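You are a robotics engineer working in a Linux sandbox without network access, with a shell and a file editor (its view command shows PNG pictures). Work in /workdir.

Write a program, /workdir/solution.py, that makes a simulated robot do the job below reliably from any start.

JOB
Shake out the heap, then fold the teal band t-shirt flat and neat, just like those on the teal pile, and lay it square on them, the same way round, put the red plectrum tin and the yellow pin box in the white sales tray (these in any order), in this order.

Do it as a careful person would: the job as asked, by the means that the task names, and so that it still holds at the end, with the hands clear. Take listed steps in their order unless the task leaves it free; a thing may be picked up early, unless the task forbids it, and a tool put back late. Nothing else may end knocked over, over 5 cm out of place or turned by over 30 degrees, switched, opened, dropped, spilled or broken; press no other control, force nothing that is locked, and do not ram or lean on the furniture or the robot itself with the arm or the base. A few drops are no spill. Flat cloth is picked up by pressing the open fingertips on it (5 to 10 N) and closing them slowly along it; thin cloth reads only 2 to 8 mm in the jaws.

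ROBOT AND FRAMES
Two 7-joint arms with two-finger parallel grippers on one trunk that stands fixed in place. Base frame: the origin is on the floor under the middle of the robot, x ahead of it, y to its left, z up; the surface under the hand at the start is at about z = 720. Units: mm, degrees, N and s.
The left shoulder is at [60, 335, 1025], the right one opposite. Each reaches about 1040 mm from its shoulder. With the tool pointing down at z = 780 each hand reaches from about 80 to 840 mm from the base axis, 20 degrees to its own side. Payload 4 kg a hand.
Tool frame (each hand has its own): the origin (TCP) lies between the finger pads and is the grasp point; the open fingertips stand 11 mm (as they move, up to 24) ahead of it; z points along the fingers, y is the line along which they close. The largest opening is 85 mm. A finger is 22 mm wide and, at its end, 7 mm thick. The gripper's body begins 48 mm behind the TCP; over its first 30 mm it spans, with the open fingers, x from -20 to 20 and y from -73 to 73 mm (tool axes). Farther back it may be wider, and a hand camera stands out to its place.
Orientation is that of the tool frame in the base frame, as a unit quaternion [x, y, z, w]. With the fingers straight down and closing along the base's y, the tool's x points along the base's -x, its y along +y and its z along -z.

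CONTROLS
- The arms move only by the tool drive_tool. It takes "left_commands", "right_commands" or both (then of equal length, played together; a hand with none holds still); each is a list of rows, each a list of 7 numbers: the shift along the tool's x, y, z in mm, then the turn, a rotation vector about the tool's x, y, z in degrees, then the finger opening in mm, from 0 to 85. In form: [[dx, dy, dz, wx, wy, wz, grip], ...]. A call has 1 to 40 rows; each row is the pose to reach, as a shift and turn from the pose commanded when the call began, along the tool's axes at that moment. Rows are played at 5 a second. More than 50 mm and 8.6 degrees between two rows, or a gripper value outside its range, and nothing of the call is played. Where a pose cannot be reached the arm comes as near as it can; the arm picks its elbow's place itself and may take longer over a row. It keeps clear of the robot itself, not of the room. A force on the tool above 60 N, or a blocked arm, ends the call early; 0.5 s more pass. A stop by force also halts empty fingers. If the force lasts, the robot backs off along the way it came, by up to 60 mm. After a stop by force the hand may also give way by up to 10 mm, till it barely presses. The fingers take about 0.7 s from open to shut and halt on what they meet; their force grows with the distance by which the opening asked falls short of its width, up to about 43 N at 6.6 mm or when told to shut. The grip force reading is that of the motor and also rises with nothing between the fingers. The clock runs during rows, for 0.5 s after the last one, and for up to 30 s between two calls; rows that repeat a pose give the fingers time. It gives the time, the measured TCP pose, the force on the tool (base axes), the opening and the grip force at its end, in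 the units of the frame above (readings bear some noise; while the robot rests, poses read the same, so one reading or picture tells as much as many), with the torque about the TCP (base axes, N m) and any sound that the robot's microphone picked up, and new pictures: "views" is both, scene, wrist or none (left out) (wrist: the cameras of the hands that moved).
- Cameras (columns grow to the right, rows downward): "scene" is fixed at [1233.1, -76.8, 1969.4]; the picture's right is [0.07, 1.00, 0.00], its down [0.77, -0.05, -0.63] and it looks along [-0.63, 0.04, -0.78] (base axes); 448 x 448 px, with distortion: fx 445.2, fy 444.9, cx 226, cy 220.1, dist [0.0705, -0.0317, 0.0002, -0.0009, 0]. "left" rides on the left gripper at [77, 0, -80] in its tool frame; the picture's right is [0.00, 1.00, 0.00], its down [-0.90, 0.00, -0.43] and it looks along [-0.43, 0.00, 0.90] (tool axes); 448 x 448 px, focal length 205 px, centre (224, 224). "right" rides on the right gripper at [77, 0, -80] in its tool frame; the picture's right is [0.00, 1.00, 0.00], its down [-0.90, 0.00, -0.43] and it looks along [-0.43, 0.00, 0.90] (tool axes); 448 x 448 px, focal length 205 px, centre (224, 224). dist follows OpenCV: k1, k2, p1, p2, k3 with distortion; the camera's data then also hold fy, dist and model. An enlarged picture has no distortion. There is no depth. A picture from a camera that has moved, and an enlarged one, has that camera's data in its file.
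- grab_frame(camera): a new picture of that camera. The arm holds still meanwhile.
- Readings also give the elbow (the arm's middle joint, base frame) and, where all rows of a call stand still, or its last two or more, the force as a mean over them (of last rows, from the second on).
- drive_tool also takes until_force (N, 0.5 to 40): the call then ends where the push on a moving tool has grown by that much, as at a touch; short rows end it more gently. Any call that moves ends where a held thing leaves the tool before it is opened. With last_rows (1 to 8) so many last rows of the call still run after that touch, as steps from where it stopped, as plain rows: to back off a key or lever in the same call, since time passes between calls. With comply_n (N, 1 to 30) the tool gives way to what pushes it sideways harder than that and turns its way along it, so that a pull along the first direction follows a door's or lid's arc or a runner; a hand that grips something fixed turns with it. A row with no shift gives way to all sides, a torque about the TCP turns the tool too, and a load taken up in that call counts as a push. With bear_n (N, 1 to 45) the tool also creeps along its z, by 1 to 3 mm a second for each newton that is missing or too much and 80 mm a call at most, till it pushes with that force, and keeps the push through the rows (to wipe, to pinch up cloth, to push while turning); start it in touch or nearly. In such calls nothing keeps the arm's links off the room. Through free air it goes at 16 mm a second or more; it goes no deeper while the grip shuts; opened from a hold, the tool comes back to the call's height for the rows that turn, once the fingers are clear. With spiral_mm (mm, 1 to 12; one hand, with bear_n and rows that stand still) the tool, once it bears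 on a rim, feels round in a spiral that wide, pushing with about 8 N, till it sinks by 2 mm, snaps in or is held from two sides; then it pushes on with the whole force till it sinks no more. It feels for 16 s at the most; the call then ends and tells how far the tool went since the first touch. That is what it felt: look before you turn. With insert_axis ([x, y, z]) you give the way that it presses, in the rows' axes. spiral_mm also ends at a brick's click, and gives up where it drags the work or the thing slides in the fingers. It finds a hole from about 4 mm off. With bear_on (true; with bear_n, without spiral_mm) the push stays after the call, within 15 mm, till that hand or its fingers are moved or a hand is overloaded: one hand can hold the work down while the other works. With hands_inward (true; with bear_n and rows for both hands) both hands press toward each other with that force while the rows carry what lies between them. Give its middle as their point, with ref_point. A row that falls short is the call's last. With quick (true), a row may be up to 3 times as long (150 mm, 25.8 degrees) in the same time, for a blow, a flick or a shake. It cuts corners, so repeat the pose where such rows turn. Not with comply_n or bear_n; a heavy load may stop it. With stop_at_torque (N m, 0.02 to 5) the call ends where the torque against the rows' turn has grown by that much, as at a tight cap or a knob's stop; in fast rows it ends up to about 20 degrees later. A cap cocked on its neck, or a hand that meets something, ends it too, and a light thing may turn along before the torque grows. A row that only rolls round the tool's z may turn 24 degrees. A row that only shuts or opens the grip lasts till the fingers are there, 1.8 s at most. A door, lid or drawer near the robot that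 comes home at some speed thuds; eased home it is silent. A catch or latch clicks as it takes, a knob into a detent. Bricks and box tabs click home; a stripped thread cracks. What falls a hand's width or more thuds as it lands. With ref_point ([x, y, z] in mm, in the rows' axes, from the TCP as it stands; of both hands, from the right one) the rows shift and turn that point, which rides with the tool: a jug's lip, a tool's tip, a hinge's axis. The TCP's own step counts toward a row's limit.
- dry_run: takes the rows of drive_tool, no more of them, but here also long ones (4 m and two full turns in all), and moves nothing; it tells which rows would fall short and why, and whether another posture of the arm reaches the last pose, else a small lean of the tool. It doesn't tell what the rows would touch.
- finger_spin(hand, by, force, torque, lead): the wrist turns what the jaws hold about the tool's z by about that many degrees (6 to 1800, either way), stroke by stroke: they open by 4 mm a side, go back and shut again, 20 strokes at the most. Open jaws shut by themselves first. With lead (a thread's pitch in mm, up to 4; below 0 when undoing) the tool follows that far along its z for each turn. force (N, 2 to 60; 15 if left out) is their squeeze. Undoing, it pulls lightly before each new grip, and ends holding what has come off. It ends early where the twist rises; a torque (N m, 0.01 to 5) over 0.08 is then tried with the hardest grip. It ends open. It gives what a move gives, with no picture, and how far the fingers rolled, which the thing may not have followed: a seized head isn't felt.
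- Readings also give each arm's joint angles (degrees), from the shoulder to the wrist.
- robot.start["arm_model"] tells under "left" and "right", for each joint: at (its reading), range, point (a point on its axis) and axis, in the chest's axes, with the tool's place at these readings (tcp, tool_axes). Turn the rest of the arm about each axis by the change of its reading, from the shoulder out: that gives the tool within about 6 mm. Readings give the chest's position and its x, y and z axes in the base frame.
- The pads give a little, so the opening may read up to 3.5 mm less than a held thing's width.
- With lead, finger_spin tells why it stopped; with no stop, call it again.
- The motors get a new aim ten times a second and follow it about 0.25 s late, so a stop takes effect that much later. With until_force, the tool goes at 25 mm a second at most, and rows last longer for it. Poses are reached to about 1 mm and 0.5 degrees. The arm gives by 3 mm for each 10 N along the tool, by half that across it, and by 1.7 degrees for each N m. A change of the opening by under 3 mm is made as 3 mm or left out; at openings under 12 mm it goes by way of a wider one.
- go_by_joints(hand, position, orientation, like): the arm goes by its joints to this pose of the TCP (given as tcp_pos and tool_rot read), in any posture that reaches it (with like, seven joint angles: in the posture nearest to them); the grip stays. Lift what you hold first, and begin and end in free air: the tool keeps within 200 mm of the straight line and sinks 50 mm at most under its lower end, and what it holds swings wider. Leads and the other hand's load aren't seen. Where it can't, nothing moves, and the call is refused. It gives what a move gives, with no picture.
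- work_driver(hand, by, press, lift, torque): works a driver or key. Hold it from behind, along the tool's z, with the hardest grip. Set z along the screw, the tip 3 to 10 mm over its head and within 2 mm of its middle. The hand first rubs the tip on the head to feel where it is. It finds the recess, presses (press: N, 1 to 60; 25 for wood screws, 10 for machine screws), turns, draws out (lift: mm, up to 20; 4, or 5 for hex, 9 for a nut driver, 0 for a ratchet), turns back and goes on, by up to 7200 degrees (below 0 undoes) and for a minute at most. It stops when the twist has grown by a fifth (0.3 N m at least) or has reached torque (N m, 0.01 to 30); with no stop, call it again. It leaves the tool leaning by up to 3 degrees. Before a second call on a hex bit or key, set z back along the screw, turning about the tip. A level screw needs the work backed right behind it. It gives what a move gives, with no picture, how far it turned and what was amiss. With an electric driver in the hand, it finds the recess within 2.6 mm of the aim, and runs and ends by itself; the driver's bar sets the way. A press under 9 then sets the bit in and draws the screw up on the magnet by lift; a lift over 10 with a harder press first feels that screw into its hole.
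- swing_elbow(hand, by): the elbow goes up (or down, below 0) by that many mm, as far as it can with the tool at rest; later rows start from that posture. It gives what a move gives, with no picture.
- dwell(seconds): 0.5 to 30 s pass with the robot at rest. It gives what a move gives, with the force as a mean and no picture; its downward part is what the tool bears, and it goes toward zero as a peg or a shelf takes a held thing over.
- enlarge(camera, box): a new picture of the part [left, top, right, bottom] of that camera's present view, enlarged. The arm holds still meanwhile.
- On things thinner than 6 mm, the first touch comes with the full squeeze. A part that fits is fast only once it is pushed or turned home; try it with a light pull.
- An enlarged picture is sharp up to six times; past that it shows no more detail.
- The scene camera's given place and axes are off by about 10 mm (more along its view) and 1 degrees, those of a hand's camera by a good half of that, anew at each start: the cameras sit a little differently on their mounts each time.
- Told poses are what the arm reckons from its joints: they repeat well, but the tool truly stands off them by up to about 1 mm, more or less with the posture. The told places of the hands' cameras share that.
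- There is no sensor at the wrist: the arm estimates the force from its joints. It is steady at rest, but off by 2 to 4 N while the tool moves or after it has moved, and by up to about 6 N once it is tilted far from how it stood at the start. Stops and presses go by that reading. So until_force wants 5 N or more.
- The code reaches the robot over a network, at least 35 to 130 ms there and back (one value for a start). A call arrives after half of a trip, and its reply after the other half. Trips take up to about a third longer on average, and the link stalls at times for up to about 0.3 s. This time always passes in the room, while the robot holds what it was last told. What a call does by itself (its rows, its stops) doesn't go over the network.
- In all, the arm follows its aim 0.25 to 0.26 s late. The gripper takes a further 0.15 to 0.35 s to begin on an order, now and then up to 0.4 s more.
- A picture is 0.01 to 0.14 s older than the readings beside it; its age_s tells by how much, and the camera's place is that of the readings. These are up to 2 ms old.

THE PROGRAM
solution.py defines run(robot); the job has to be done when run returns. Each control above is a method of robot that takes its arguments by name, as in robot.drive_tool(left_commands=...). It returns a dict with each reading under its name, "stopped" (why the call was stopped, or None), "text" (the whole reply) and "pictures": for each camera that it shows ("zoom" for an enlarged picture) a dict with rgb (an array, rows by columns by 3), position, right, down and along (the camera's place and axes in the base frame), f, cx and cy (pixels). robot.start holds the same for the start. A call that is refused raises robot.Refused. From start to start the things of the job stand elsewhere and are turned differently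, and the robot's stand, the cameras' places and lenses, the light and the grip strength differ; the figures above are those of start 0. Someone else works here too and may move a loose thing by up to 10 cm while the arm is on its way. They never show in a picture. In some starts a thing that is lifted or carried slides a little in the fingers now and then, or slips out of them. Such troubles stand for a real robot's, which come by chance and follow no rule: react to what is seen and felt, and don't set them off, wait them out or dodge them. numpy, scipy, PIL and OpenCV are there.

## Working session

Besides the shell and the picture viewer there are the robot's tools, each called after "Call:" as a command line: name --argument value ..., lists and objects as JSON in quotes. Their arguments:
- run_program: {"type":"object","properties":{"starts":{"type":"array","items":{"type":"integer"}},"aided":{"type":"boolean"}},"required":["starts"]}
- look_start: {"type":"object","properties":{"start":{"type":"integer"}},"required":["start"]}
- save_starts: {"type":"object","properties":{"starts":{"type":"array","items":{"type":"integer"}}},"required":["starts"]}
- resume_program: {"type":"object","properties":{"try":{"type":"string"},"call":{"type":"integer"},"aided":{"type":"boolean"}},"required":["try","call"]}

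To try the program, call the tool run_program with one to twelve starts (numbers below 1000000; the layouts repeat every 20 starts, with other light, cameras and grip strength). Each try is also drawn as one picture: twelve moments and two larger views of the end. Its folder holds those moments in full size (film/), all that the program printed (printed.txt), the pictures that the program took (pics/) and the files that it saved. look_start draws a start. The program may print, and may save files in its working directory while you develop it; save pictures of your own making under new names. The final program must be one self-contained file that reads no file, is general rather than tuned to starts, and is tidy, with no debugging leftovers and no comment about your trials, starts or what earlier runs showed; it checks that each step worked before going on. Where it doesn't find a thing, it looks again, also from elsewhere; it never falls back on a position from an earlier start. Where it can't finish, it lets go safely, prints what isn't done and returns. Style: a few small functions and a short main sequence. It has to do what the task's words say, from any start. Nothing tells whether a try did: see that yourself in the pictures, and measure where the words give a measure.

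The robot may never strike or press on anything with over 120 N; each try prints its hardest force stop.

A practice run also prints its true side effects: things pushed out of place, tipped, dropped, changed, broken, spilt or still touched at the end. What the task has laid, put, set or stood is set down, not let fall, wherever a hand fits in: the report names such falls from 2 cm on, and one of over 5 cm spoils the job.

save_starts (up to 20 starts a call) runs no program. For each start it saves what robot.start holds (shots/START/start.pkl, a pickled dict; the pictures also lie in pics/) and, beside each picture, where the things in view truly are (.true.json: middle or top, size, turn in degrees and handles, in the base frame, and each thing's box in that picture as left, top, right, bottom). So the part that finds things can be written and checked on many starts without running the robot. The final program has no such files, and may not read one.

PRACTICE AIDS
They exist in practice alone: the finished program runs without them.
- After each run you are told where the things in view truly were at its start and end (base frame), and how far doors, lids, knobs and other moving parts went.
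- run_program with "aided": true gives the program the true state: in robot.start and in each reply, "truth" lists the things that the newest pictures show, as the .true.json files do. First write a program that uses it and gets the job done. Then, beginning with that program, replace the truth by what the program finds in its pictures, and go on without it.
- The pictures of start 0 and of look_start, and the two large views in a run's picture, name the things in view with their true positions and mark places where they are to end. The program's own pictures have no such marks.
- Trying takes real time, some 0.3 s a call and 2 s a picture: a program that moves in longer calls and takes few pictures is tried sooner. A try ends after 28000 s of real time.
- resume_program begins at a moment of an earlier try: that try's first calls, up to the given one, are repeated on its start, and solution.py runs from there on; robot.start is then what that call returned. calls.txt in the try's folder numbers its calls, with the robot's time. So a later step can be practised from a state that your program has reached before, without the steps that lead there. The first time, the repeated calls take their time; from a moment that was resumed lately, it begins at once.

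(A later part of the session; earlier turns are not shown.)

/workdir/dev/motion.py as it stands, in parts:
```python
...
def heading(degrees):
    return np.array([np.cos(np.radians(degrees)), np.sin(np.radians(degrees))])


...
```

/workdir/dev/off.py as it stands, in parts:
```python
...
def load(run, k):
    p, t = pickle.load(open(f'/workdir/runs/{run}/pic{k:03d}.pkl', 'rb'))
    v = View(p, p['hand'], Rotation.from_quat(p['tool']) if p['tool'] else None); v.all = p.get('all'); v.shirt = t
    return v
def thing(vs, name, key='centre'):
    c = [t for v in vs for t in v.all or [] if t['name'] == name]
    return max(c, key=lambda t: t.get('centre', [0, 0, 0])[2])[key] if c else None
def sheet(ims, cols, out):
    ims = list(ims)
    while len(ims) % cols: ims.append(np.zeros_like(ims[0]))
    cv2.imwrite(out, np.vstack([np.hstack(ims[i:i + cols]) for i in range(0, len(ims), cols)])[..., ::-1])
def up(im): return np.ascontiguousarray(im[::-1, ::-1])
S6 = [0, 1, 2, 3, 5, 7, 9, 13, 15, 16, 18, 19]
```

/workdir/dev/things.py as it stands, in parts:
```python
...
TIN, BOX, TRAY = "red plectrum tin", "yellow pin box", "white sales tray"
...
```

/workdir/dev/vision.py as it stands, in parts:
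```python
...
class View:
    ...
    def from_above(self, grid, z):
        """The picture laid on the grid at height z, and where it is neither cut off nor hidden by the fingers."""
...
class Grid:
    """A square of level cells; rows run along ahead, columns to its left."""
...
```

```bash
cd /workdir; cat dev/cloth.py
```

```text
# ---------------------------------------------------------------- handling cloth

PINCH_WIDTH = 36.0


class Job:
    """What the steps share: arms, cameras, the table and the place on it where the hem is to lie."""

    def __init__(self, arms, eyes, bench, heap, pile):
        self.arms, self.eyes, self.bench, self.heap, self.pile = arms, eyes, bench, heap, pile
        self.work = work_place(arms, bench)

    def look(self, middle=None, radius=340, hands=HANDS, height=3):
        middle = self.work.spot(200, 0) if middle is None else middle
        views = look_down(self.eyes, self.bench.above(middle, 0), self.bench.left, radius, hands)
        return Outline(views, self.bench, middle, height)

    def rest(self, hand):
        return [Pose(self.arms.place(hand) + [0, 0, 60]), rest_pose(self.arms, hand, self.bench.z)]


def work_place(arms, bench):
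    """The frame at the hem that leaves the flat shirt the most room within easy reach."""
    rim = np.array([(0, 170), (120, 170), (250, 170), (255, 205), (295, 230), (335, 250), (350, 210), (370, 170), (400, 110)])
    rim = np.vstack([rim, rim * [1, -1]])

    def cost(frame):
        places = frame.spot(*rim.T)
        crowding = np.maximum(0, 45 - bench.lookup(bench.gaps, places)) * (1 + 2 * bench.lookup(bench.board, places))
        spans = np.array([np.linalg.norm(frame.spot([20, 320], SIDE[h] * np.array([140, 215])) - arms.shoulder[h][:2], axis=1)
                          for h in HANDS])
        return (np.sqrt(np.mean(crowding ** 2)) + 0.15 * max(0, spans.max() - 720) + 0.5 * max(0, 320 - spans.min())
                + 0.02 * bench.depth(frame.origin))

    return min((Frame(bench.spot(depth, side), bench.ahead) for depth in range(35, 200, 15) for side in range(-150, 151, 10)), key=cost)


def pinch_pose(job, hand, place, closing, width=PINCH_WIDTH):
    """The pose on the table that closes most nearly along that line, leans least and keeps clear of things."""
    arms, choices = job.arms, []
    for turn in range(-120, 121, 5):
        yaw = arms.easy_yaw(hand, place, closing) + turn
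        lean = arms.least_lean(hand, job.bench.above(place, 0), -heading(yaw), most=55)
        if lean is not None:
            fingers = job.bench.clearance([place + way * (width / 2 + 8) * heading(yaw + 90) for way in (-1, 0, 1)])
            camera = job.bench.lookup(job.bench.board, np.array([place - 80 * heading(yaw)]))[0]
            cost = abs((turn + 90) % 180 - 90) + 0.7 * np.hypot(*lean) + 4 * max(0, 20 - fingers) + 60 * camera + 0.01 * abs(turn)
            choices.append((cost, Pose(job.bench.above(place, tip_drop(lean)), yaw, lean, width)))
    if not choices:
        raise Trouble(f"the {hand} hand does not reach the cloth")
    return min(choices, key=lambda choice: choice[0])[1]


def pinch(job, poses, thickness=3.0, holding=(), inward=None):
    """Presses the open fingertips on the cloth and closes them slowly along it; the finger toward inward stays put."""
    arms = job.arms
    goals = {h: [Pose(p.place + [0, 0, rise], p.yaw, p.lean, p.grip) for rise in (70, thickness)] for h, p in poses.items()}
    arms.move({**{h: job.rest(h) for h in HANDS if h not in holding}, **goals})
    for _ in range(3):
        reply = arms.play({h: [arms.pose(h)] * 3 for h in poses}, bear_n=8)
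        if min(reply[h + "_ft_force"][2] for h in poses) > 3:
            break
    paths = {}
    for hand in poses:
        p = arms.pose(hand)
        start, closing = p.place, heading(p.yaw + 90)
        shift = closing * (0 if inward is None else closing @ inward[hand]) / 2
        openings = [*np.linspace(p.grip, 13, 6)[1:], 0, 0, 0, 0]
        gone = [0, *(p.grip - np.array(openings[:5])), p.grip - 8, p.grip - 4, p.grip - 4]
        paths[hand] = [Pose(start + at(k % 2 * heading(p.yaw) + gone[k] * shift, 0), p.yaw, p.lean, opening) for k, opening in enumerate(openings)]
    arms.play(paths, bear_n=8)
    check_hold(arms, poses)


def check_hold(arms, hands):
    for hand in hands:
        if arms.opening(hand) < 0.8:
            raise Trouble(f"the {hand} hand holds no cloth")


def let_go(job, ways, width=PINCH_WIDTH):
    """Opens the hands and draws each away along its way, then up."""
    goals = {}
    for hand, way in ways.items():
        p = job.arms.pose(hand)
        goals[hand] = [Pose(grip=width), Pose(), Pose(p.place + at(way, 0), None, p.lean, step=25),
                       Pose(p.place + at(1.3 * np.asarray(way), 80), None, p.lean)]
    job.arms.move(goals)


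def shake(job, hands, way):
    rests = {h: job.arms.pose(h) for h in hands}
    job.arms.move({h: [Pose(p.place + share * np.asarray(way), None, p.lean) for share in (1, 1, -1, -1, 1, 1, -1, -1, 0, 0)]
                   for h, p in rests.items()})
    check_hold(job.arms, hands)


def take_heap(job, hand):
    """Takes hold of the heap's top, a little lower each time the fingers come up empty."""
    arms, bench = job.arms, job.bench
    for height in (60, 40, 20, 5):
        job.heap = job.look(job.heap, 200, [hand], 45).points.mean(axis=0)
        place = bench.above(job.heap, height)
        arms.move({hand: [Pose(place + [0, 0, 90], grip=50), Pose(place)] + [Pose(place - [0, 0, k], grip=0) for k in range(1, 6)]})
        if arms.opening(hand) > 0.8:
            return
    raise Trouble("the heap could not be taken up")


def string_out(job, hand, length):
    """Lifts the shirt by one hand, shakes it and draws it out along the table; the other hand takes the trailing tip."""
    arms, bench, other = job.arms, job.bench, OTHER[hand]
    middle = Frame(bench.spot(135, (job.work.origin - bench.origin) @ bench.left + 70 * np.sign((job.heap - job.pile) @ bench.left)), bench.ahead)
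    start, end = (middle.spot(0, way * SIDE[hand] * (length / 2 - 20)) for way in (-1, 1))
    lifted = bench.above(start + 0.15 * (end - start), length + 20)
    arms.move({hand: [Pose(arms.place(hand) + [0, 0, 0.4 * length], step=60), Pose(lifted, arms.easy_yaw(hand, lifted), step=80)],
               other: job.rest(other)})
    shake(job, [hand], [0, 0, 35])
    arms.move({hand: [Pose(bench.above(start + 0.15 * (end - start), 0.85 * length), step=60),
                      Pose(bench.above(end, 25), arms.easy_yaw(hand, end), step=60)]})
    check_hold(arms, [hand])
    outline = job.look(start + 0.2 * (end - start), 230, [other], 8)
    corner, inward = outline.tip(lambda points: np.linalg.norm(points - end, axis=1))
    pinch(job, {other: pinch_pose(job, other, corner + 18 * inward, leftward(inward))}, 6, holding=[hand])


def spread(job):
    """Lifts the shirt stretched between both hands, shakes it and draws it onto the table, away from the robot."""
    arms, bench = job.arms, job.bench
    half = 0.49 * np.linalg.norm(arms.place("left")[:2] - arms.place("right")[:2])

    def both(along, height, step=60):
        places = {h: bench.above(job.work.spot(along, SIDE[h] * half), height) for h in HANDS}
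        return {h: Pose(p, arms.easy_yaw(h, p, bench.left), -15 * SIDE[h] * bench.left, step=step) for h, p in places.items()}

    move_both(arms, {h: Pose(arms.place(h) + [0, 0, 150], step=50) for h in HANDS}, both(20, 400))
    shake(job, HANDS, at(45 * bench.ahead, 0))
    move_both(arms, both(-50, 330), both(370, 60))
    check_hold(arms, HANDS)
    let_go(job, {h: np.zeros(2) for h in HANDS})


def move_both(arms, *stages):
    arms.move({h: [stage[h] for stage in stages] for h in HANDS})


def lay_from_hem(job, outline, hem):
    """Lifts the shirt by the corners of its hem and lays it out flat toward the robot."""
    arms, bench, poses = job.arms, job.bench, {}
    for hand in HANDS:
        corner, _ = outline.tip(lambda p: hem.local(p) @ [-1, SIDE[hand]] - 1000 * (hem.local(p)[:, 0] > 120))
        poses[hand] = pinch_pose(job, hand, corner + 13 * hem.axis - 16 * SIDE[hand] * hem.left, hem.left)
    pinch(job, poses)
    line = poses["left"].place[:2] - poses["right"].place[:2]
    half, turn = np.linalg.norm(line) / 2, wrap(bearing(job.work.left) - bearing(line))

    def both(along, height, tilt=0, step=60):
        return {h: Pose(bench.above(job.work.spot(along, SIDE[h] * half), height), poses[h].yaw + turn, tilt * job.work.axis, step=step)
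                for h in HANDS}

    farthest = max(along for along in range(200, 471, 10)
                   if all(arms.least_lean(h, p.place, most=85) is not None for h, p in both(along, 450).items()))
    move_both(arms, {h: Pose(arms.place(h) + at(60 * hem.axis, 120), step=50) for h in HANDS}, both(farthest - 60, 450),
              both(farthest, 450, step=20), *[both(farthest, 450)] * 3, both(farthest - 10, 425, step=30),
              both(95, 62, 25), both(37, 8, 25, 25))
    check_hold(arms, HANDS)
    let_go(job, {h: -30 * job.work.axis for h in HANDS})


def flaws(outline, frame):
    """How far the outline falls short of the flat shirt's at collar, sides and hem, and how much of each sleeve is missing."""
    parts = {"collar": [(1, 0), (8, 40), (0, 60), (-15, 94)], "sides": [(a, HALF_WIDTH) for a in (-190, -260, -330)],
             "hem": [(HEM, b) for b in (0, 50, 100, 130)], "sleeves": [(-75, 200), (-110, 210), (-150, 190)]}
    return {name: -outline.depth_in(frame.spot(*np.vstack([spots, np.multiply(spots, [1, -1])]).T)).round() for name, spots in parts.items()}


def lay_flat(job):
    first = min(HANDS, key=lambda h: -SIDE[h] * (job.heap - job.pile) @ job.bench.left)
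    take_heap(job, first)
    string_out(job, first, 340)
    let_go(job, {first: np.zeros(2)})
    string_out(job, OTHER[first], 540)
    spread(job)
    lays = 0
    for _ in range(4):
        outline = job.look()
        likeness, hem = outline.hem(job.bench.ahead)
        log("likeness", round(likeness, 2), "print", outline.print_shows, "hem", hem.origin.round(), round(bearing(hem.axis)))
        if likeness > 0.91:
            frame = outline.shirt_frame(hem)
            short = flaws(outline, frame)
            log({k: v.tolist() for k, v in short.items()})
            if lays >= 2 or lays and max(short["collar"].max(), short["sides"].max(), short["hem"].max() - 10) < 14:
                return outline, frame
            lay_from_hem(job, outline, hem)
            lays += 1
        else:
            apex = outline.tip(lambda p: -job.bench.depth(p))
            end = outline.tip(lambda p: np.linalg.norm(p - apex[0], axis=1))
            ends = sorted((apex, end), key=lambda tip: -tip[0] @ job.bench.left)
            pinch(job, {h: pinch_pose(job, h, corner + 18 * inward, leftward(inward)) for h, (corner, inward) in zip(HANDS, ends)}, 5)
            spread(job)
    raise Trouble("the shirt would not lie flat")


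# ---------------------------------------------------------------- folding

def turn_over(job, hands, line, way, tops, tilt, sweep, arch=0.7):
    """Carries pinched edges in an arc over the fold line (a point on it) and lays them down beyond, at heights tops."""
    arms, goals = job.arms, {}
    for hand in hands:
        p = arms.pose(hand)
        flap = (line - p.place[:2]) @ way
        goals[hand] = [Pose(p.place + at((flap - 4) * (1 - np.cos(a)) * way, arch * flap * np.sin(a) + tops[hand] * np.sin(a / 2)),
                            p.yaw, p.lean - tilt * a / np.pi * way, step=40) for a in np.linspace(0, np.pi, 9)[1:]]
    arms.move(goals)
    check_hold(arms, hands)
    snap(job)
    ends = {h: arms.pose(h) for h in hands}
    arms.move({h: [Pose(grip=24), Pose(), Pose(), Pose(p.place + at(sweep * way, 5), None, p.lean, step=12),
                   Pose(p.place + at((sweep + 30) * way, 70), None, p.lean, step=40)] for h, p in ends.items()})


def edge_along(outline, start, way):
    """The last place on the cloth, going from start along way."""
    places = start + np.outer(np.arange(0, 300.0), way)
    return places[np.argmax(outline.depth_in(places) < 0)]


def fold_side(job, outline, frame, half, hand):
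    """Folds over the side next to hand: that hand takes the sleeve, the other one the corner of the hem."""
    outward, width, across = SIDE[hand] * frame.left, VARIANT["width"], VARIANT["across"]
    inset = width / 2 - 4 if across else 12
    sleeve = edge_along(outline, frame.spot(-95, SIDE[hand] * 110), outward) - inset * outward
    while job.bench.clearance(sleeve + 26 * outward) < 18:
        sleeve = sleeve - 5 * outward
    end = edge_along(outline, frame.spot(-300, SIDE[hand] * 110), -frame.axis)
    corner = edge_along(outline, end + 24 * frame.axis, outward) - inset * outward
    places = {hand: sleeve, OTHER[hand]: corner}
    poses = {h: pinch_pose(job, h, p, outward if across else frame.axis, width) for h, p in places.items()}
    pinch(job, poses, inward={hand: -outward - (not across) * frame.axis, OTHER[hand]: -outward + (not across) * frame.axis})
    snap(job)
    turn_over(job, HANDS, frame.spot(0, SIDE[hand] * half), -outward, {hand: 14 if hand == "left" else 24, OTHER[hand]: 10}, VARIANT["tilt"], VARIANT["sweep"])


def fold_sides(job, outline, frame, half):
    for hand in HANDS:
        fold_side(job, outline, frame, half, hand)
        if hand == "left":
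            outline = job.look()


def fold_in_half(job, frame):
    arms = job.arms
    outline = job.look(frame.spot(-200, 0), 270)
    strip, size = box_round(outline.points, frame.axis, 10)
    log("strip", size.round(), frame.local(strip.origin).round(), round(wrap(bearing(strip.axis) - bearing(frame.axis)), 1))
    poses, width = {}, VARIANT["hem_width"]
    for hand in HANDS:
        place = edge_along(outline, strip.spot(-100, SIDE[hand] * 60), -strip.axis) + (width / 2 - 4) * strip.axis
        lean = -15 * SIDE[hand] * strip.left
        poses[hand] = Pose(job.bench.above(place, tip_drop(lean)), bearing(strip.axis) + SIDE[hand] * 270, lean, width)
    pinch(job, poses, 6, inward={h: strip.axis for h in HANDS})
    spans = [np.linalg.norm(strip.spot(size[0] / 2, SIDE[h] * 62) - arms.shoulder[h][:2]) for h in HANDS]
    pull = max(p for p in range(0, 210, 10) if p == 0 or p < max(spans) - 700 and all(
        arms.reaches(h, q.place - at(p * strip.axis, -25), q.lean) for h, q in poses.items()))
    if pull:
        arms.move({h: [Pose(arms.place(h) - at(pull * strip.axis, -6), p.yaw, p.lean, step=25)] for h, p in poses.items()})
        strip = Frame(strip.spot(-pull, 0), strip.axis)
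    turn_over(job, HANDS, strip.spot(-10, 0), unit(strip.axis + VARIANT["skew"] / 400 * strip.left), {h: 18 for h in HANDS}, VARIANT["hem_tilt"], VARIANT["hem_sweep"])
    return Frame(strip.spot(size[0] / 4, 0), strip.axis)


def find_packet(job, guess):
    outline = job.look(guess.origin, 200, height=10)
    packet, size = box_round(outline.points, guess.axis)
    log("packet", size.round(), packet.origin.round(), round(bearing(packet.axis), 1))
    return packet, size


def turn_packet(job, packet):
    """Turns the folded shirt face up, like a page, by its right edge."""
    arms, width = job.arms, VARIANT["wide"]
    packet, size = find_packet(job, packet)
    side = -(size[1] / 2 + 10 - width / 2)
    poses = {}
    for hand, along, splay, yaw in (("right", size[0] / 2 - 50, -8, -180), ("left", 28 - size[0] / 2, 12, 0)):
        lean = splay * packet.axis + 15 * packet.left
        poses[hand] = Pose(job.bench.above(packet.spot(along, side), tip_drop(lean)), bearing(packet.axis) + yaw, lean, width)
    pinch(job, poses, 10, inward={h: packet.left for h in HANDS})
    pull, goals = 90, {}
    for hand, p in poses.items():
        along, side = packet.local(arms.place(hand))
        flap = size[1] / 2 - side
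        goals[hand] = [Pose(job.bench.above(packet.spot(along, side - pull), 20), p.yaw, p.lean, step=30)] + [
            Pose(job.bench.above(packet.spot(along, side - pull + flap * (1 - np.cos(a)) + VARIANT["drag"] * (a / np.pi) ** 2), 22 + (flap - 27) * np.sin(a)),
                 p.yaw, p.lean - 60 * a / np.pi * packet.left, step=70) for a in np.linspace(0, np.pi, 9)[1:]]
    arms.move(goals)
    check_hold(arms, HANDS)
    snap(job, job.bench.above(packet.spot(0, 90), 10), 170)
    ends = {h: arms.pose(h) for h in HANDS}
    arms.move({h: [Pose(grip=22), Pose(), Pose(), Pose(p.place + at(35 * packet.left, 12), None, p.lean, step=12),
                   Pose(p.place + at(70 * packet.left, 70), None, p.lean, step=40)] for h, p in ends.items()})
    return Frame(packet.spot(0, size[1] - pull + 15), packet.axis)


def stack(job, packet, pile, top):
    """Takes the folded shirt by both sides near the collar and lays it on the pile."""
    arms, width = job.arms, VARIANT["wide"]
    packet, size = find_packet(job, packet)
    along, poses = size[0] / 2 - 52, {}
    for hand in HANDS:
        lean = -15 * SIDE[hand] * packet.left + 10 * packet.axis
        place = packet.spot(along, SIDE[hand] * (size[1] / 2 + 10 - width / 2))
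        poses[hand] = Pose(job.bench.above(place, tip_drop(lean)), bearing(packet.axis) + 180 * SIDE[hand], lean, width)
    pinch(job, poses, 10, inward={h: -SIDE[h] * packet.left for h in HANDS})
    half, hang = np.linalg.norm(arms.place("left") - arms.place("right")) / 2 + 3, along + size[0] / 2
    log("half", half, "hang", hang)

    def both(frame, along, z, pitch, step=30):
        return {h: Pose(at(frame.spot(along, SIDE[h] * half), z), bearing(frame.axis) + 180 * SIDE[h],
                        pitch * frame.axis - 15 * SIDE[h] * frame.left, step=step) for h in HANDS}

    fold, high = -size[0] / 2, top + hang + 45
    move_both(arms, *[both(packet, fold + hang * np.cos(a), job.bench.z + 12 + (hang - 10) * np.sin(a), 10 + 25 * a) for a in np.radians([20, 45, 70, 90])],
              both(packet, fold, high, 50))
    snap(job, at(packet.spot(fold, 0), high - 90), 200)
    move_both(arms, both(pile, fold + 5, high, 50, 45), *[both(pile, fold + 5, high, 50)] * 2)
    snap(job, at(pile.spot(fold, 0), high - 90), 200)
    move_both(arms, *[both(pile, fold + 5 + (hang - 5) * np.sin(a), top + 14 + (hang - 20) * np.cos(a) ** 1.3, 50 - 18 * a, 20) for a in np.radians([0, 15, 35, 60, 89])])
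    check_hold(arms, HANDS)
    snap(job, at(pile.origin, top), 200)
    ends = {h: arms.pose(h) for h in HANDS}
    arms.move({h: [Pose(grip=26), Pose(), Pose(), Pose(p.place + at(25 * SIDE[h] * pile.left, 8), None, p.lean, step=12),
                   Pose(p.place + at(50 * SIDE[h] * pile.left, 70), None, p.lean, step=40)] for h, p in ends.items()})
```

```bash
cd /workdir; cat dev/things.py dev/t7.py dev/e7.py dev/e6.py dev/dry.py dev/off.py
```

```text
# ---------------------------------------------------------------- the pile, its board and the small things

TIN, BOX, TRAY = "red plectrum tin", "yellow pin box", "white sales tray"
SIZES = {TIN: (42, 42, 20), BOX: (46, 34, 22), TRAY: (130, 75, 16)}
BOARD_HEIGHT, TRAY_WALL = 28.0, 3.5


def colour_of(name, rgb):
    r, g, b = channels(rgb)
    if name == TIN:
        return (r > 1.3 * g + 10) & (r - g > 3 * (g - b))
    if name == BOX:
        return (g > 0.66 * r) & (g < 1.2 * r) & (g - b > 2 * (r - g) + 0.22 * g + 25) & (g > 1.15 * np.median(g))
    return (b > 0.62 * r) & (r > 0.8 * g) & (b > 0.58 * np.percentile(b, 99.5))


def shape_of(grid, blob):
    """The frame along the longer side of the blob's tightest box, and that box's sides."""
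    middle, sides, turn = cv2.minAreaRect(grid.points[blob].astype(np.float32))
    return Frame(middle, heading(turn + 90 * (sides[1] > sides[0]))), np.sort(sides)[::-1] + grid.cell / 2


def spot_thing(name, view, near, floor):
    """The frame of the thing of that colour and size that is nearest to near, or None."""
    grid, size, found = Grid(near, 260, cell=1), np.array(SIZES[name][:2]), []
    rgb, shown = view.from_above(grid, floor + SIZES[name][2])
    mask = morph(morph(colour_of(name, rgb) & shown, cv2.MORPH_CLOSE, 3), cv2.MORPH_OPEN, 2)
    for blob in blobs(mask, 0.35 * size.prod()):
        frame, sides = shape_of(grid, blob)
        if (np.abs(sides - size - 2) < 4 + 0.1 * size).all() and shown[morph(blob, cv2.MORPH_DILATE, 3)].all():
            found.append(frame)
    return min(found, key=lambda frame: np.linalg.norm(frame.origin - near), default=None)


def teal_top(view, near, z, ahead):
    """The frame and size of the teal top at height z that is nearest to near, and its points."""
    grid = Grid(near, 300)
    rgb, shown = view.from_above(grid, z)
    parts = blobs(morph(is_teal(rgb) & shown, cv2.MORPH_CLOSE, 2), 15000 / CELL ** 2)
    if not parts:
        raise Trouble("the pile is not in sight")
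    points = min((grid.points[part] for part in parts), key=lambda p: np.linalg.norm(p.mean(axis=0) - near))
    return *box_round(points, ahead, 44), points
exec(open('/workdir/dev/off.py').read()); exec(open('/workdir/dev/shape.py').read()); exec(open('/workdir/dev/things.py').read())
ims=[]
for s in S6:
    for k in (9,10,14,15):
        v=load(f'006_start{s}',k); 
        if v.hand!='right': continue
        P=np.array(thing([v],'folded teal t-shirt')[:2]); yaw=thing([v],'folded teal t-shirt','yaw')+90
        out=f'{s} {k} cam {(v.origin-at(P,720)).round()}'
        for name in (TIN,BOX,TRAY):
            c=thing([v],name); f=spot_thing(name,v,P-120*heading(yaw),748)
            out+=f' | {name[:3]} '+('None' if f is None else 'notruth' if c is None else f'{(f.origin-c[:2]).round()} {round((bearing(f.axis)-thing([v],name,"yaw")+45)%90-45)}')
        f,size,_=teal_top(v,P,810,heading(-45 if s==16 else 0)); print(out,'pile',(f.origin-P).round(),size.round(),round(bearing(f.axis)-yaw,1))
VARIANT = dict(across=1, width=32, tilt=20, sweep=25, hem_width=40, hem_tilt=20, hem_sweep=30, wide=46, sweep_end=40, skew=5, drag=18)
def run(robot):
    robot = Spy(robot); arms = Arms(robot); eyes = Eyes(arms); job = restore(arms, eyes, STATE)
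    log("clock", _time.strftime("%X"), robot.start["time_s"])
    pile = Frame([546, -391], heading(-10))
    try:
        packet = fold_in_half(job, Frame([738, 27], heading(1)))
        stack(job, turn_packet(job, packet), pile, 810)
        look_down(eyes, at(pile.origin, 830), pile.left, 170)
    except Trouble as trouble:
        log("TROUBLE", trouble); print(trouble)
        arms.move({h: [Pose(grip=60), Pose(arms.place(h) + [0, 0, 100])] for h in HANDS}); job.look()
    log("clock", _time.strftime("%X"))
VARIANT = {}
VARIANTS = [dict(across=1, width=36, tilt=0, sweep=30, inset=16, wide=45), dict(across=1, width=26, tilt=0, sweep=20, inset=16, wide=45),
            dict(across=1, width=36, tilt=40, sweep=10, inset=25, wide=60), dict(across=0, width=36, tilt=0, sweep=0, inset=25, wide=60),
            dict(across=0, width=36, tilt=40, sweep=10, inset=16, wide=45), dict(across=1, width=26, tilt=35, sweep=20, inset=25, wide=60)]
def run(robot):
    robot = Spy(robot); arms = Arms(robot); eyes = Eyes(arms); SCENE["view"] = View(robot.start["pictures"]["scene"])
    c = truth(robot.start)["centre"]
    k = int(np.argmin([np.linalg.norm(np.subtract(c[:2], q)) for q in [(496, 383), (669, 402), (388, 468), (371, 114), (577, 356), (327, 638)]]))
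    VARIANT.update(VARIANTS[k]); log(VARIANT)
    try:
        job = Job(arms, eyes, *survey(arms, eyes, robot.start)); dump(job)
        log("table", job.bench.z, job.bench.origin, job.bench.ahead, "work", job.work.origin)
        P = max((t for t in robot.seen if t["name"] == "folded teal t-shirt"), key=lambda t: t["centre"][2])
        outline, frame = lay_flat(job)
        fold_sides(job, outline, frame, 91)
        packet = fold_in_half(job, frame, 232)
        pile = Frame(P["centre"][:2], heading(P["yaw"] + 90))
        stack(job, packet, pile, 810)
        look_down(eyes, at(pile.origin, 830), pile.left, 190, ["right"])
        arms.move({"right": [eyes.aim("right", at(pile.origin, 810), at(260 * pile.left - 100 * pile.axis, 160), -180)]})
        eyes.close_up("right", at(pile.origin, 810), 170)
    except Trouble as trouble:
        log("TROUBLE", trouble); print(trouble)
        arms.move({h: [Pose(grip=60), Pose(arms.place(h) + [0, 0, 100])] for h in HANDS}); job.look()
"""Runs the sequence on the kinematic stand-in with made-up outlines."""
import sys, os, pickle, numpy as np, cv2, traceback
sys.path[:0] = ['/workdir/dev', '/workdir']; os.chdir('/workdir/tmp')
import fake, solution as S
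from scipy.spatial.transform import Rotation
def load(run, k):
    p, t = pickle.load(open(f'/workdir/runs/{run}/pic{k:03d}.pkl', 'rb'))
    v = S.View(p, p['hand'], Rotation.from_quat(p['tool'])); v.all = p['all']; return v
real_survey, real_outline = S.survey, S.Outline.__init__
for n in [int(a) for a in sys.argv[1:]] or [0, 1, 2, 3, 5, 7, 9, 13, 15, 16, 18, 19]:
    R = fake.Fake(n); V = {k: load(f'006_start{n}', k) for k in (7, 9, 17, 18, 19, 20)}
    th = V[7].all + V[9].all; R.st['truth'] = th
    heap, pile = (np.array(max((t for t in th if t['name'] == m), key=lambda t: t['centre'][2])['centre'][:2]) for m in ('teal band t-shirt', 'folded teal t-shirt'))
    state = dict(k=0)
    def survey(arms, eyes, start):
        S.feel_table = lambda *a: 720.; S.mount_errors = lambda *a: eyes.mount; S.shared_marks = lambda *a: ()
        ne, to = S.near_edge, S.things_on_table
        S.near_edge = lambda v, h, p, t: ne([V[17], V[19]], h, p, t); S.things_on_table = lambda v, *a: to([V[k] for k in (17, 18, 19, 20)], *a)
        try: return real_survey(arms, eyes, start)
        finally: S.near_edge, S.things_on_table = ne, to
    S.survey = survey
    jobs = []; J0 = getattr(S, 'J0', S.Job.__init__); S.J0 = J0
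    def init(s, *a): J0(s, *a); jobs.append(s)
    S.Job.__init__ = init
    def outline(s, views, bench, middle, height=3):
        job = jobs[-1]; k = state['k']; state['k'] += 1; s.grid = S.Grid(middle, 480, bench.ahead); F = S.Frame(job.work.spot(420, 0), job.work.axis)
        circle = lambda c, r: np.array([c + r * S.heading(a) for a in range(0, 360, 20)])
        rect = lambda a0, a1, w: F.spot(np.array([a0, a1, a1, a0]), np.array([w, w, -w, -w]))
        caller = [f.name for f in traceback.extract_stack()]
        if 'take_heap' in caller: poly = circle(heap, 90)
        elif 'string_out' in caller: poly = circle(middle, 100)
        elif 'fold_in_half' in caller: poly = rect(-420, 10, 94)
        elif 'stack' in caller: poly = rect(-220, 10, 94)
        else: poly = F.spot(*S.SHIRT.T)
        m = np.zeros(s.grid.points.shape[:2], 'u1'); cv2.fillPoly(m, [s.grid.cells(poly)[:, ::-1].round().astype('i4')], 1)
        s.mask = m > 0; s.points = s.grid.points[s.mask]; s.print_shows = False
        s.inside = 2 * (S.ndimage.distance_transform_edt(s.mask) - S.ndimage.distance_transform_edt(~s.mask))
    S.Outline.__init__ = outline
    try:
        S.run(R); j = jobs[-1]; print(n, 'done t', round(R.t), 'work', j.work.origin.round(), 'depth', j.bench.depth(j.work.origin).round())
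    except Exception as e: print(n, traceback.format_exc(limit=-3))
import pickle, json, glob, sys
exec(open('/workdir/dev/motion.py').read()+open('/workdir/dev/vision.py').read())
def load(run, k):
    p, t = pickle.load(open(f'/workdir/runs/{run}/pic{k:03d}.pkl', 'rb'))
    v = View(p, p['hand'], Rotation.from_quat(p['tool']) if p['tool'] else None); v.all = p.get('all'); v.shirt = t
    return v
def thing(vs, name, key='centre'):
    c = [t for v in vs for t in v.all or [] if t['name'] == name]
    return max(c, key=lambda t: t.get('centre', [0, 0, 0])[2])[key] if c else None
def sheet(ims, cols, out):
    ims = list(ims)
    while len(ims) % cols: ims.append(np.zeros_like(ims[0]))
    cv2.imwrite(out, np.vstack([np.hstack(ims[i:i + cols]) for i in range(0, len(ims), cols)])[..., ::-1])
def up(im): return np.ascontiguousarray(im[::-1, ::-1])
S6 = [0, 1, 2, 3, 5, 7, 9, 13, 15, 16, 18, 19]
```

```bash
cd /workdir; ls runs/016_start7 runs/016_start7/film | head -60; cat dev/fake.py dev/lg.py dev/pm.py dev/ortho.py dev/state.py dev/vis.py; python dev/t7.py | head -30
```

```text
runs/016_start7:
calls.txt
film
film.png
log.txt
pic002.pkl
pic003.pkl
pic009.pkl
pic012.pkl
pic013.pkl
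pic018.pkl
pic021.pkl
pic022.pkl
pic027.pkl
pic029.pkl
pic031.pkl
pic034.pkl
pic035.pkl
pics
printed.txt
solution.py

runs/016_start7/film:
00_154s.png
01_163s.png
02_163s.png
03_172s.png
04_182s.png
05_182s.png
06_195s.png
07_195s.png
08_207s.png
09_219s.png
10_219s.png
11_222s.png
"""Kinematic stand-in for the robot: checks row limits only."""
import pickle, json, numpy as np
from scipy.spatial.transform import Rotation as R
class Fake:
    class Refused(Exception): pass
    def __init__(s, n):
        s.start = pickle.load(open(f'/workdir/shots/{n}/start.pkl', 'rb'))
        th = []
        for c in ['scene', 'left', 'right']: th += json.load(open(f'/workdir/shots/{n}/pics/000_{c}.true.json'))['things']
        s.start['truth'] = th; s.st = dict(s.start); s.st['text'] = ''; s.t = 0
    def drive_tool(s, views=None, quick=False, **kw):
        for h in ('left', 'right'):
            rows = kw.get(h + '_commands')
            if not rows: continue
            assert len(rows) <= 40
            p0 = np.array(s.st[h + '_tcp_pos']); r0 = R.from_quat(s.st[h + '_tool_rot']); pp, rp = np.zeros(3), R.identity(); q7 = s.st[h + '_joint angles'][6]
            sh = np.array([60, 335 if h == 'left' else -335]); az = lambda p: np.degrees(np.arctan2(p[1] - sh[1], p[0] - sh[0]))
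            for row in rows:
                p, r = np.array(row[:3]), R.from_rotvec(row[3:6], degrees=True)
                k = 3 if quick else 1
                assert np.linalg.norm(p - pp) <= 50 * k and np.degrees((rp.inv() * r).magnitude()) <= 8.6 * k, (h, np.linalg.norm(p - pp), np.degrees((rp.inv() * r).magnitude()))
                q7 += (1 if h == 'left' else -1) * ((rp.inv() * r).as_rotvec(degrees=True)[2] + az(p0 + r0.apply(p)) - az(p0 + r0.apply(pp)))
                pp, rp = p, r
            s.st[h + '_tcp_pos'] = (p0 + r0.apply(pp)).round(1).tolist(); s.st[h + '_tool_rot'] = (r0 * rp).as_quat().tolist(); s.st[h + '_opening'] = max(rows[-1][6], 3.0)
            s.st[h + '_joint angles'] = [0] * 6 + [q7]; n = len(rows)
        s.t += 0.2 * n + 0.6; s.st['time_s'] = round(s.t, 1)
        return dict(s.st, pictures={})
    def pic(s, h):
        r = R.from_quat(s.st[h + '_tool_rot']); p = dict(s.start['pictures'][h])
        if h != 'scene':
            p.update(position=np.array(s.st[h + '_tcp_pos']) + r.apply([77, 0, -80]), right=r.apply([0, 1, 0]), down=r.apply([-.9026, 0, -.4305]), along=r.apply([-.4305, 0, .9026]))
        return p
    def grab_frame(s, camera): return dict(s.st, pictures={camera: s.pic(camera) if camera != 'scene' else s.start['pictures']['scene']})
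    def enlarge(s, camera, box): return dict(s.st, pictures={'zoom': s.pic(camera) if camera != 'scene' else s.start['pictures']['scene']})
    def dwell(s, seconds): return dict(s.st, pictures={})
import sys, re
f, a = sys.argv[1], int(sys.argv[2]) if len(sys.argv) > 2 else 0
b = int(sys.argv[3]) if len(sys.argv) > 3 else 999; k = 0
for l in open(f'/workdir/runs/{f}/log.txt'):
    m = re.match(r'#(\d+)', l); k = int(m.group(1)) if m else k
    if not a <= k <= b: continue
    l = re.sub(r' real=\d+', '', l.strip()); l = re.sub(r'(\d\d)\.\d+', r'\1', l).replace(', ', ',')
    if 'q' not in sys.argv[4:]: l = re.sub(r' q=\[[^\]]*\]', '', l)
    if re.match(r'#\d+ (enlarge|grab)', l) and 'c' not in sys.argv[4:]: l = ' '.join(l.split()[:3] + l.split()[-2:])
    print(l[:330])
import sys, pickle, numpy as np, cv2
out, cols, size = sys.argv[1], int(sys.argv[2]), int(sys.argv[3]); ims = []
for f in sys.argv[4:]:
    try: im = cv2.resize(pickle.load(open(f, 'rb'))[0]['rgb'], (size, size), interpolation=cv2.INTER_AREA)
    except FileNotFoundError: im = np.zeros((size, size, 3), 'u1')
    cv2.putText(im, f.replace('runs/', '').replace('.pkl', ''), (3, 12), 0, .4, (255, 255, 0), 1); ims.append(im)
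while len(ims) % cols: ims.append(np.zeros_like(ims[0]))
cv2.imwrite(out, np.vstack([np.hstack(ims[i:i + cols]) for i in range(0, len(ims), cols)])[..., ::-1])
import sys, pickle, numpy as np, cv2
sys.path.insert(0, '/workdir/dev'); import vis
out, cols, half, cell = sys.argv[1], int(sys.argv[2]), float(sys.argv[3]), float(sys.argv[4]); ims = []
for f in sys.argv[5:]:
    try: p, t = pickle.load(open(f, 'rb'))
    except FileNotFoundError: ims.append(np.zeros((int(np.ceil(2*half/cell)),)*2+(3,), 'u1')); continue
    c = t['centre']; im = vis.top(p, c, half, cell, c[2]).copy()
    for k, q in enumerate(t['own_corners'] + [t['neck']]):
        px = (int((c[1] + half - q[1]) / cell), int((c[0] + half - q[0]) / cell))
        cv2.circle(im, px, 2, (255, 0, 255), -1); cv2.putText(im, '0123n'[k], (px[0] + 4, px[1]), 0, .4, (255, 255, 0), 1)
    cv2.putText(im, f.replace('runs/', '').replace('.pkl', '') + f" top {t['top_z']}", (3, 12), 0, .4, (255, 255, 255), 1)
    cv2.line(im, (5, len(im) - 6), (5 + int(50 / cell), len(im) - 6), (255, 255, 255), 1); ims.append(im)
vis.grid(ims, cols, out)
import sys, zlib, base64
open('/workdir/dev/_state.py','w').write('STATE = %r\n' % base64.b64encode(zlib.compress(open(f'/workdir/runs/{sys.argv[1]}/bench.pkl','rb').read())).decode())
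import sys, glob, pickle, numpy as np, cv2
def project(pic, pts):
    d = pts - pic["position"]; z = np.maximum(d @ pic["along"], 1e-3)
    return pic["cx"] + pic["f"] * (d @ pic["right"]) / z, pic["cy"] + pic["f"] * (d @ pic["down"]) / z
def top(pic, c, half=330, cell=1.5, z=724):
    g = np.arange(half, -half, -cell)
    X, Y = np.meshgrid(c[0] + g, c[1] + g, indexing="ij")
    u, v = project(pic, np.dstack([X, Y, np.full_like(X, z)]))
    return cv2.remap(pic["rgb"], (u - .5).astype("f4"), (v - .5).astype("f4"), cv2.INTER_CUBIC)
def tile(f, cell=1.5, half=330):
    p, t = pickle.load(open(f, 'rb')); c = t['centre']
    im = top(p, c, half, cell).copy()
    for k, q in enumerate(t['own_corners'] + [t['neck']]):
        px = (int((c[1] + half - q[1]) / cell), int((c[0] + half - q[0]) / cell))
        cv2.circle(im, px, 2, (255, 0, 255), -1); cv2.putText(im, '0123n'[k], (px[0] + 4, px[1]), 0, .5, (255, 255, 0), 1)
    cv2.putText(im, f.replace('runs/', '') + f" {t['lies_open']}", (3, 12), 0, .4, (255, 255, 255), 1)
    return im
def grid(ims, cols, out):
    while len(ims) % cols: ims.append(np.zeros_like(ims[0]))
    cv2.imwrite(out, np.vstack([np.hstack(ims[i:i + cols]) for i in range(0, len(ims), cols)])[..., ::-1])
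if __name__ == '__main__':
    grid([tile(f, float(sys.argv[3])) for f in sys.argv[4:]], int(sys.argv[2]), sys.argv[1])
0 9 cam [ 22. -12. 459.] | red [-3.  6.] -45 | yel [-2.  6.] 0 | whi [-3. -1.] -1 pile [-8.  6.] [208. 176.] 0.0
0 10 cam [ 22. -12. 459.] | red [-5.  7.] -27 | yel None | whi [-4.  1.] 0 pile [-7.  5.] [208. 175.] 1.0
0 14 cam [-28. -59. 439.] | red [3. 7.] -27 | yel None | whi [4. 6.] 0 pile [-3.  5.] [206. 178.] 0.0
0 15 cam [-27. -59. 439.] | red [4. 6.] 0 | yel None | whi [4. 6.] 0 pile [-3.  4.] [206. 176.] 0.0
1 9 cam [-20.  28. 440.] | red [ 3. -5.] 11 | yel None | whi None pile [-9. -0.] [202. 173.] 0.5
1 10 cam [-20.  28. 440.] | red [ 2. -5.] -16 | yel None | whi None pile [-9. -0.] [203. 172.] 0.5
1 14 cam [-86. -18. 419.] | red [2. 2.] 38 | yel [ 1. -1.] 1 | whi [-1.  5.] 0 pile [-12.   6.] [201. 171.] 0.5
1 15 cam [-86. -18. 419.] | red [1. 3.] -34 | yel [ 1. -0.] 0 | whi [-1.  5.] 1 pile [-12.   5.] [201. 170.] 0.5
2 9 cam [ 16.  -4. 420.] | red [-6.  4.] -14 | yel None | whi None pile [-9.  4.] [206. 175.] 0.0
2 10 cam [ 16.  -4. 420.] | red [-6.  4.] -35 | yel None | whi None pile [-9.  4.] [205. 174.] 0.0
2 14 cam [-72. -38. 439.] | red [3. 5.] -17 | yel [5. 3.] 0 | whi [5. 5.] 0 pile [-5.  5.] [207. 176.] 0.0
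2 15 cam [-72. -38. 439.] | red [3. 5.] 10 | yel [5. 4.] 0 | whi [5. 5.] 0 pile [-4.  5.] [206. 175.] 0.0
3 9 cam [-24. -17. 440.] | red [5. 1.] -1 | yel None | whi None pile [0. 0.] [211. 178.] 1.0
3 10 cam [-24. -17. 440.] | red [4. 1.] 10 | yel None | whi None pile [1. 0.] [211. 178.] 1.0
3 14 cam [-89. -68. 439.] | red [-3. -5.] 37 | yel None | whi [-3. -8.] 0 pile [-10.  -6.] [211. 179.] 0.5
3 15 cam [-89. -68. 439.] | red [-3. -5.] 10 | yel None | whi [-3. -8.] 0 pile [-9. -7.] [210. 178.] 0.5
5 9 cam [-31.  38. 419.] | red [-1. -5.] 3 | yel None | whi None pile [-7. -1.] [206. 178.] 2.0
5 10 cam [-31.  38. 419.] | red [-1. -4.] 3 | yel None | whi None pile [-7. -1.] [207. 177.] 1.0
5 14 cam [-100.   -3.  399.] | red [-2.  2.] 3 | yel None | whi None pile [-12.   3.] [206. 174.] 0.5
5 15 cam [-100.   -3.  399.] | red [-2.  2.] 3 | yel None | whi None pile [-12.   3.] [207. 174.] 0.5
7 9 cam [  4. -11. 440.] | red [11. -8.] 11 | yel [ 12. -10.] 0 | whi None pile [ 4. -6.] [207. 176.] 0.5
7 10 cam [  4. -11. 440.] | red [10. -8.] -34 | yel [12. -9.] 1 | whi [  5. -11.] -1 pile [ 4. -6.] [207. 175.] 0.0
7 14 cam [-62. -60. 440.] | red [-5. -9.] 11 | yel [ -4. -12.] -1 | whi [ -7. -13.] 1 pile [-13.  -8.] [206. 175.] 0.0
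7 15 cam [-62. -60. 440.] | red [-5. -9.] -34 | yel [ -4. -11.] 0 | whi [ -7. -15.] 1 pile [-13.  -9.] [206. 174.] 0.0
9 9 cam [-16. -17. 459.] | red [ 6. -7.] -16 | yel [ 6. -7.] 0 | whi None pile [ 3. -8.] [212. 180.] 0.5
9 10 cam [-15. -17. 459.] | red [ 5. -7.] 11 | yel [ 6. -7.] 1 | whi None pile [ 3. -9.] [212. 179.] 1.5
9 14 cam [-96. -23. 460.] | red [-10.  -8.] -16 | yel [-9. -9.] 1 | whi None pile [-15. -10.] [212. 180.] 0.5
9 15 cam [-96. -23. 460.] | red [-10.  -8.] -16 | yel [-9. -9.] 0 | whi None pile [-15. -10.] [212. 179.] 0.5
13 9 cam [-42.  32. 439.] | red [ 2. -2.] -15 | yel [ 4. -3.] 1 | whi [1. 1.] 0 pile [-10.  -1.] [203. 173.] 1.5
13 10 cam [-42.  32. 439.] | red [ 2. -2.] -15 | yel [ 3. -4.] 0 | whi None pile [-10.  -1.] [202. 173.] 1.5
```

View /workdir/start0/pics/000_scene.png

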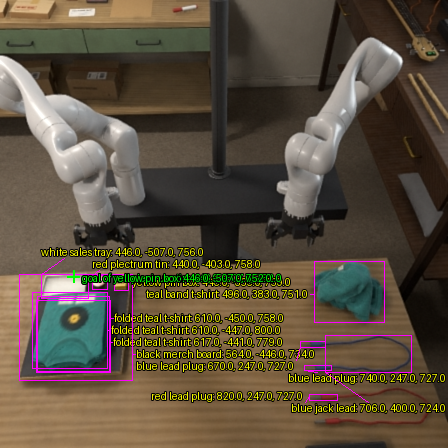

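```bash
cd /workdir; cat > dev/t8.py <<'E'
exec(open('/workdir/dev/off.py').read()); exec(open('/workdir/dev/shape.py').read()); exec(open('/workdir/dev/things.py').read())
ims=[]
for s in S6:
    for k in (9,14):
        v=load(f'006_start{s}',k)
        if v.hand!='right': continue
        c=np.array(thing([v],TIN)[:2]); yaw=thing([v],'folded teal t-shirt','yaw')+90
        g=Grid(c-40*heading(yaw+90),140,heading(yaw),1)
        im,_=v.from_above(g,766); im=up(im)[70:210].copy()
        cv2.putText(im,f'{s} {k}',(3,12),0,.4,(255,255,0),1); ims.append(im)
sheet(ims,4,'/workdir/v/b.png')
E
rm -f v/b.png; python dev/t8.py
```

```text
(no output)
```

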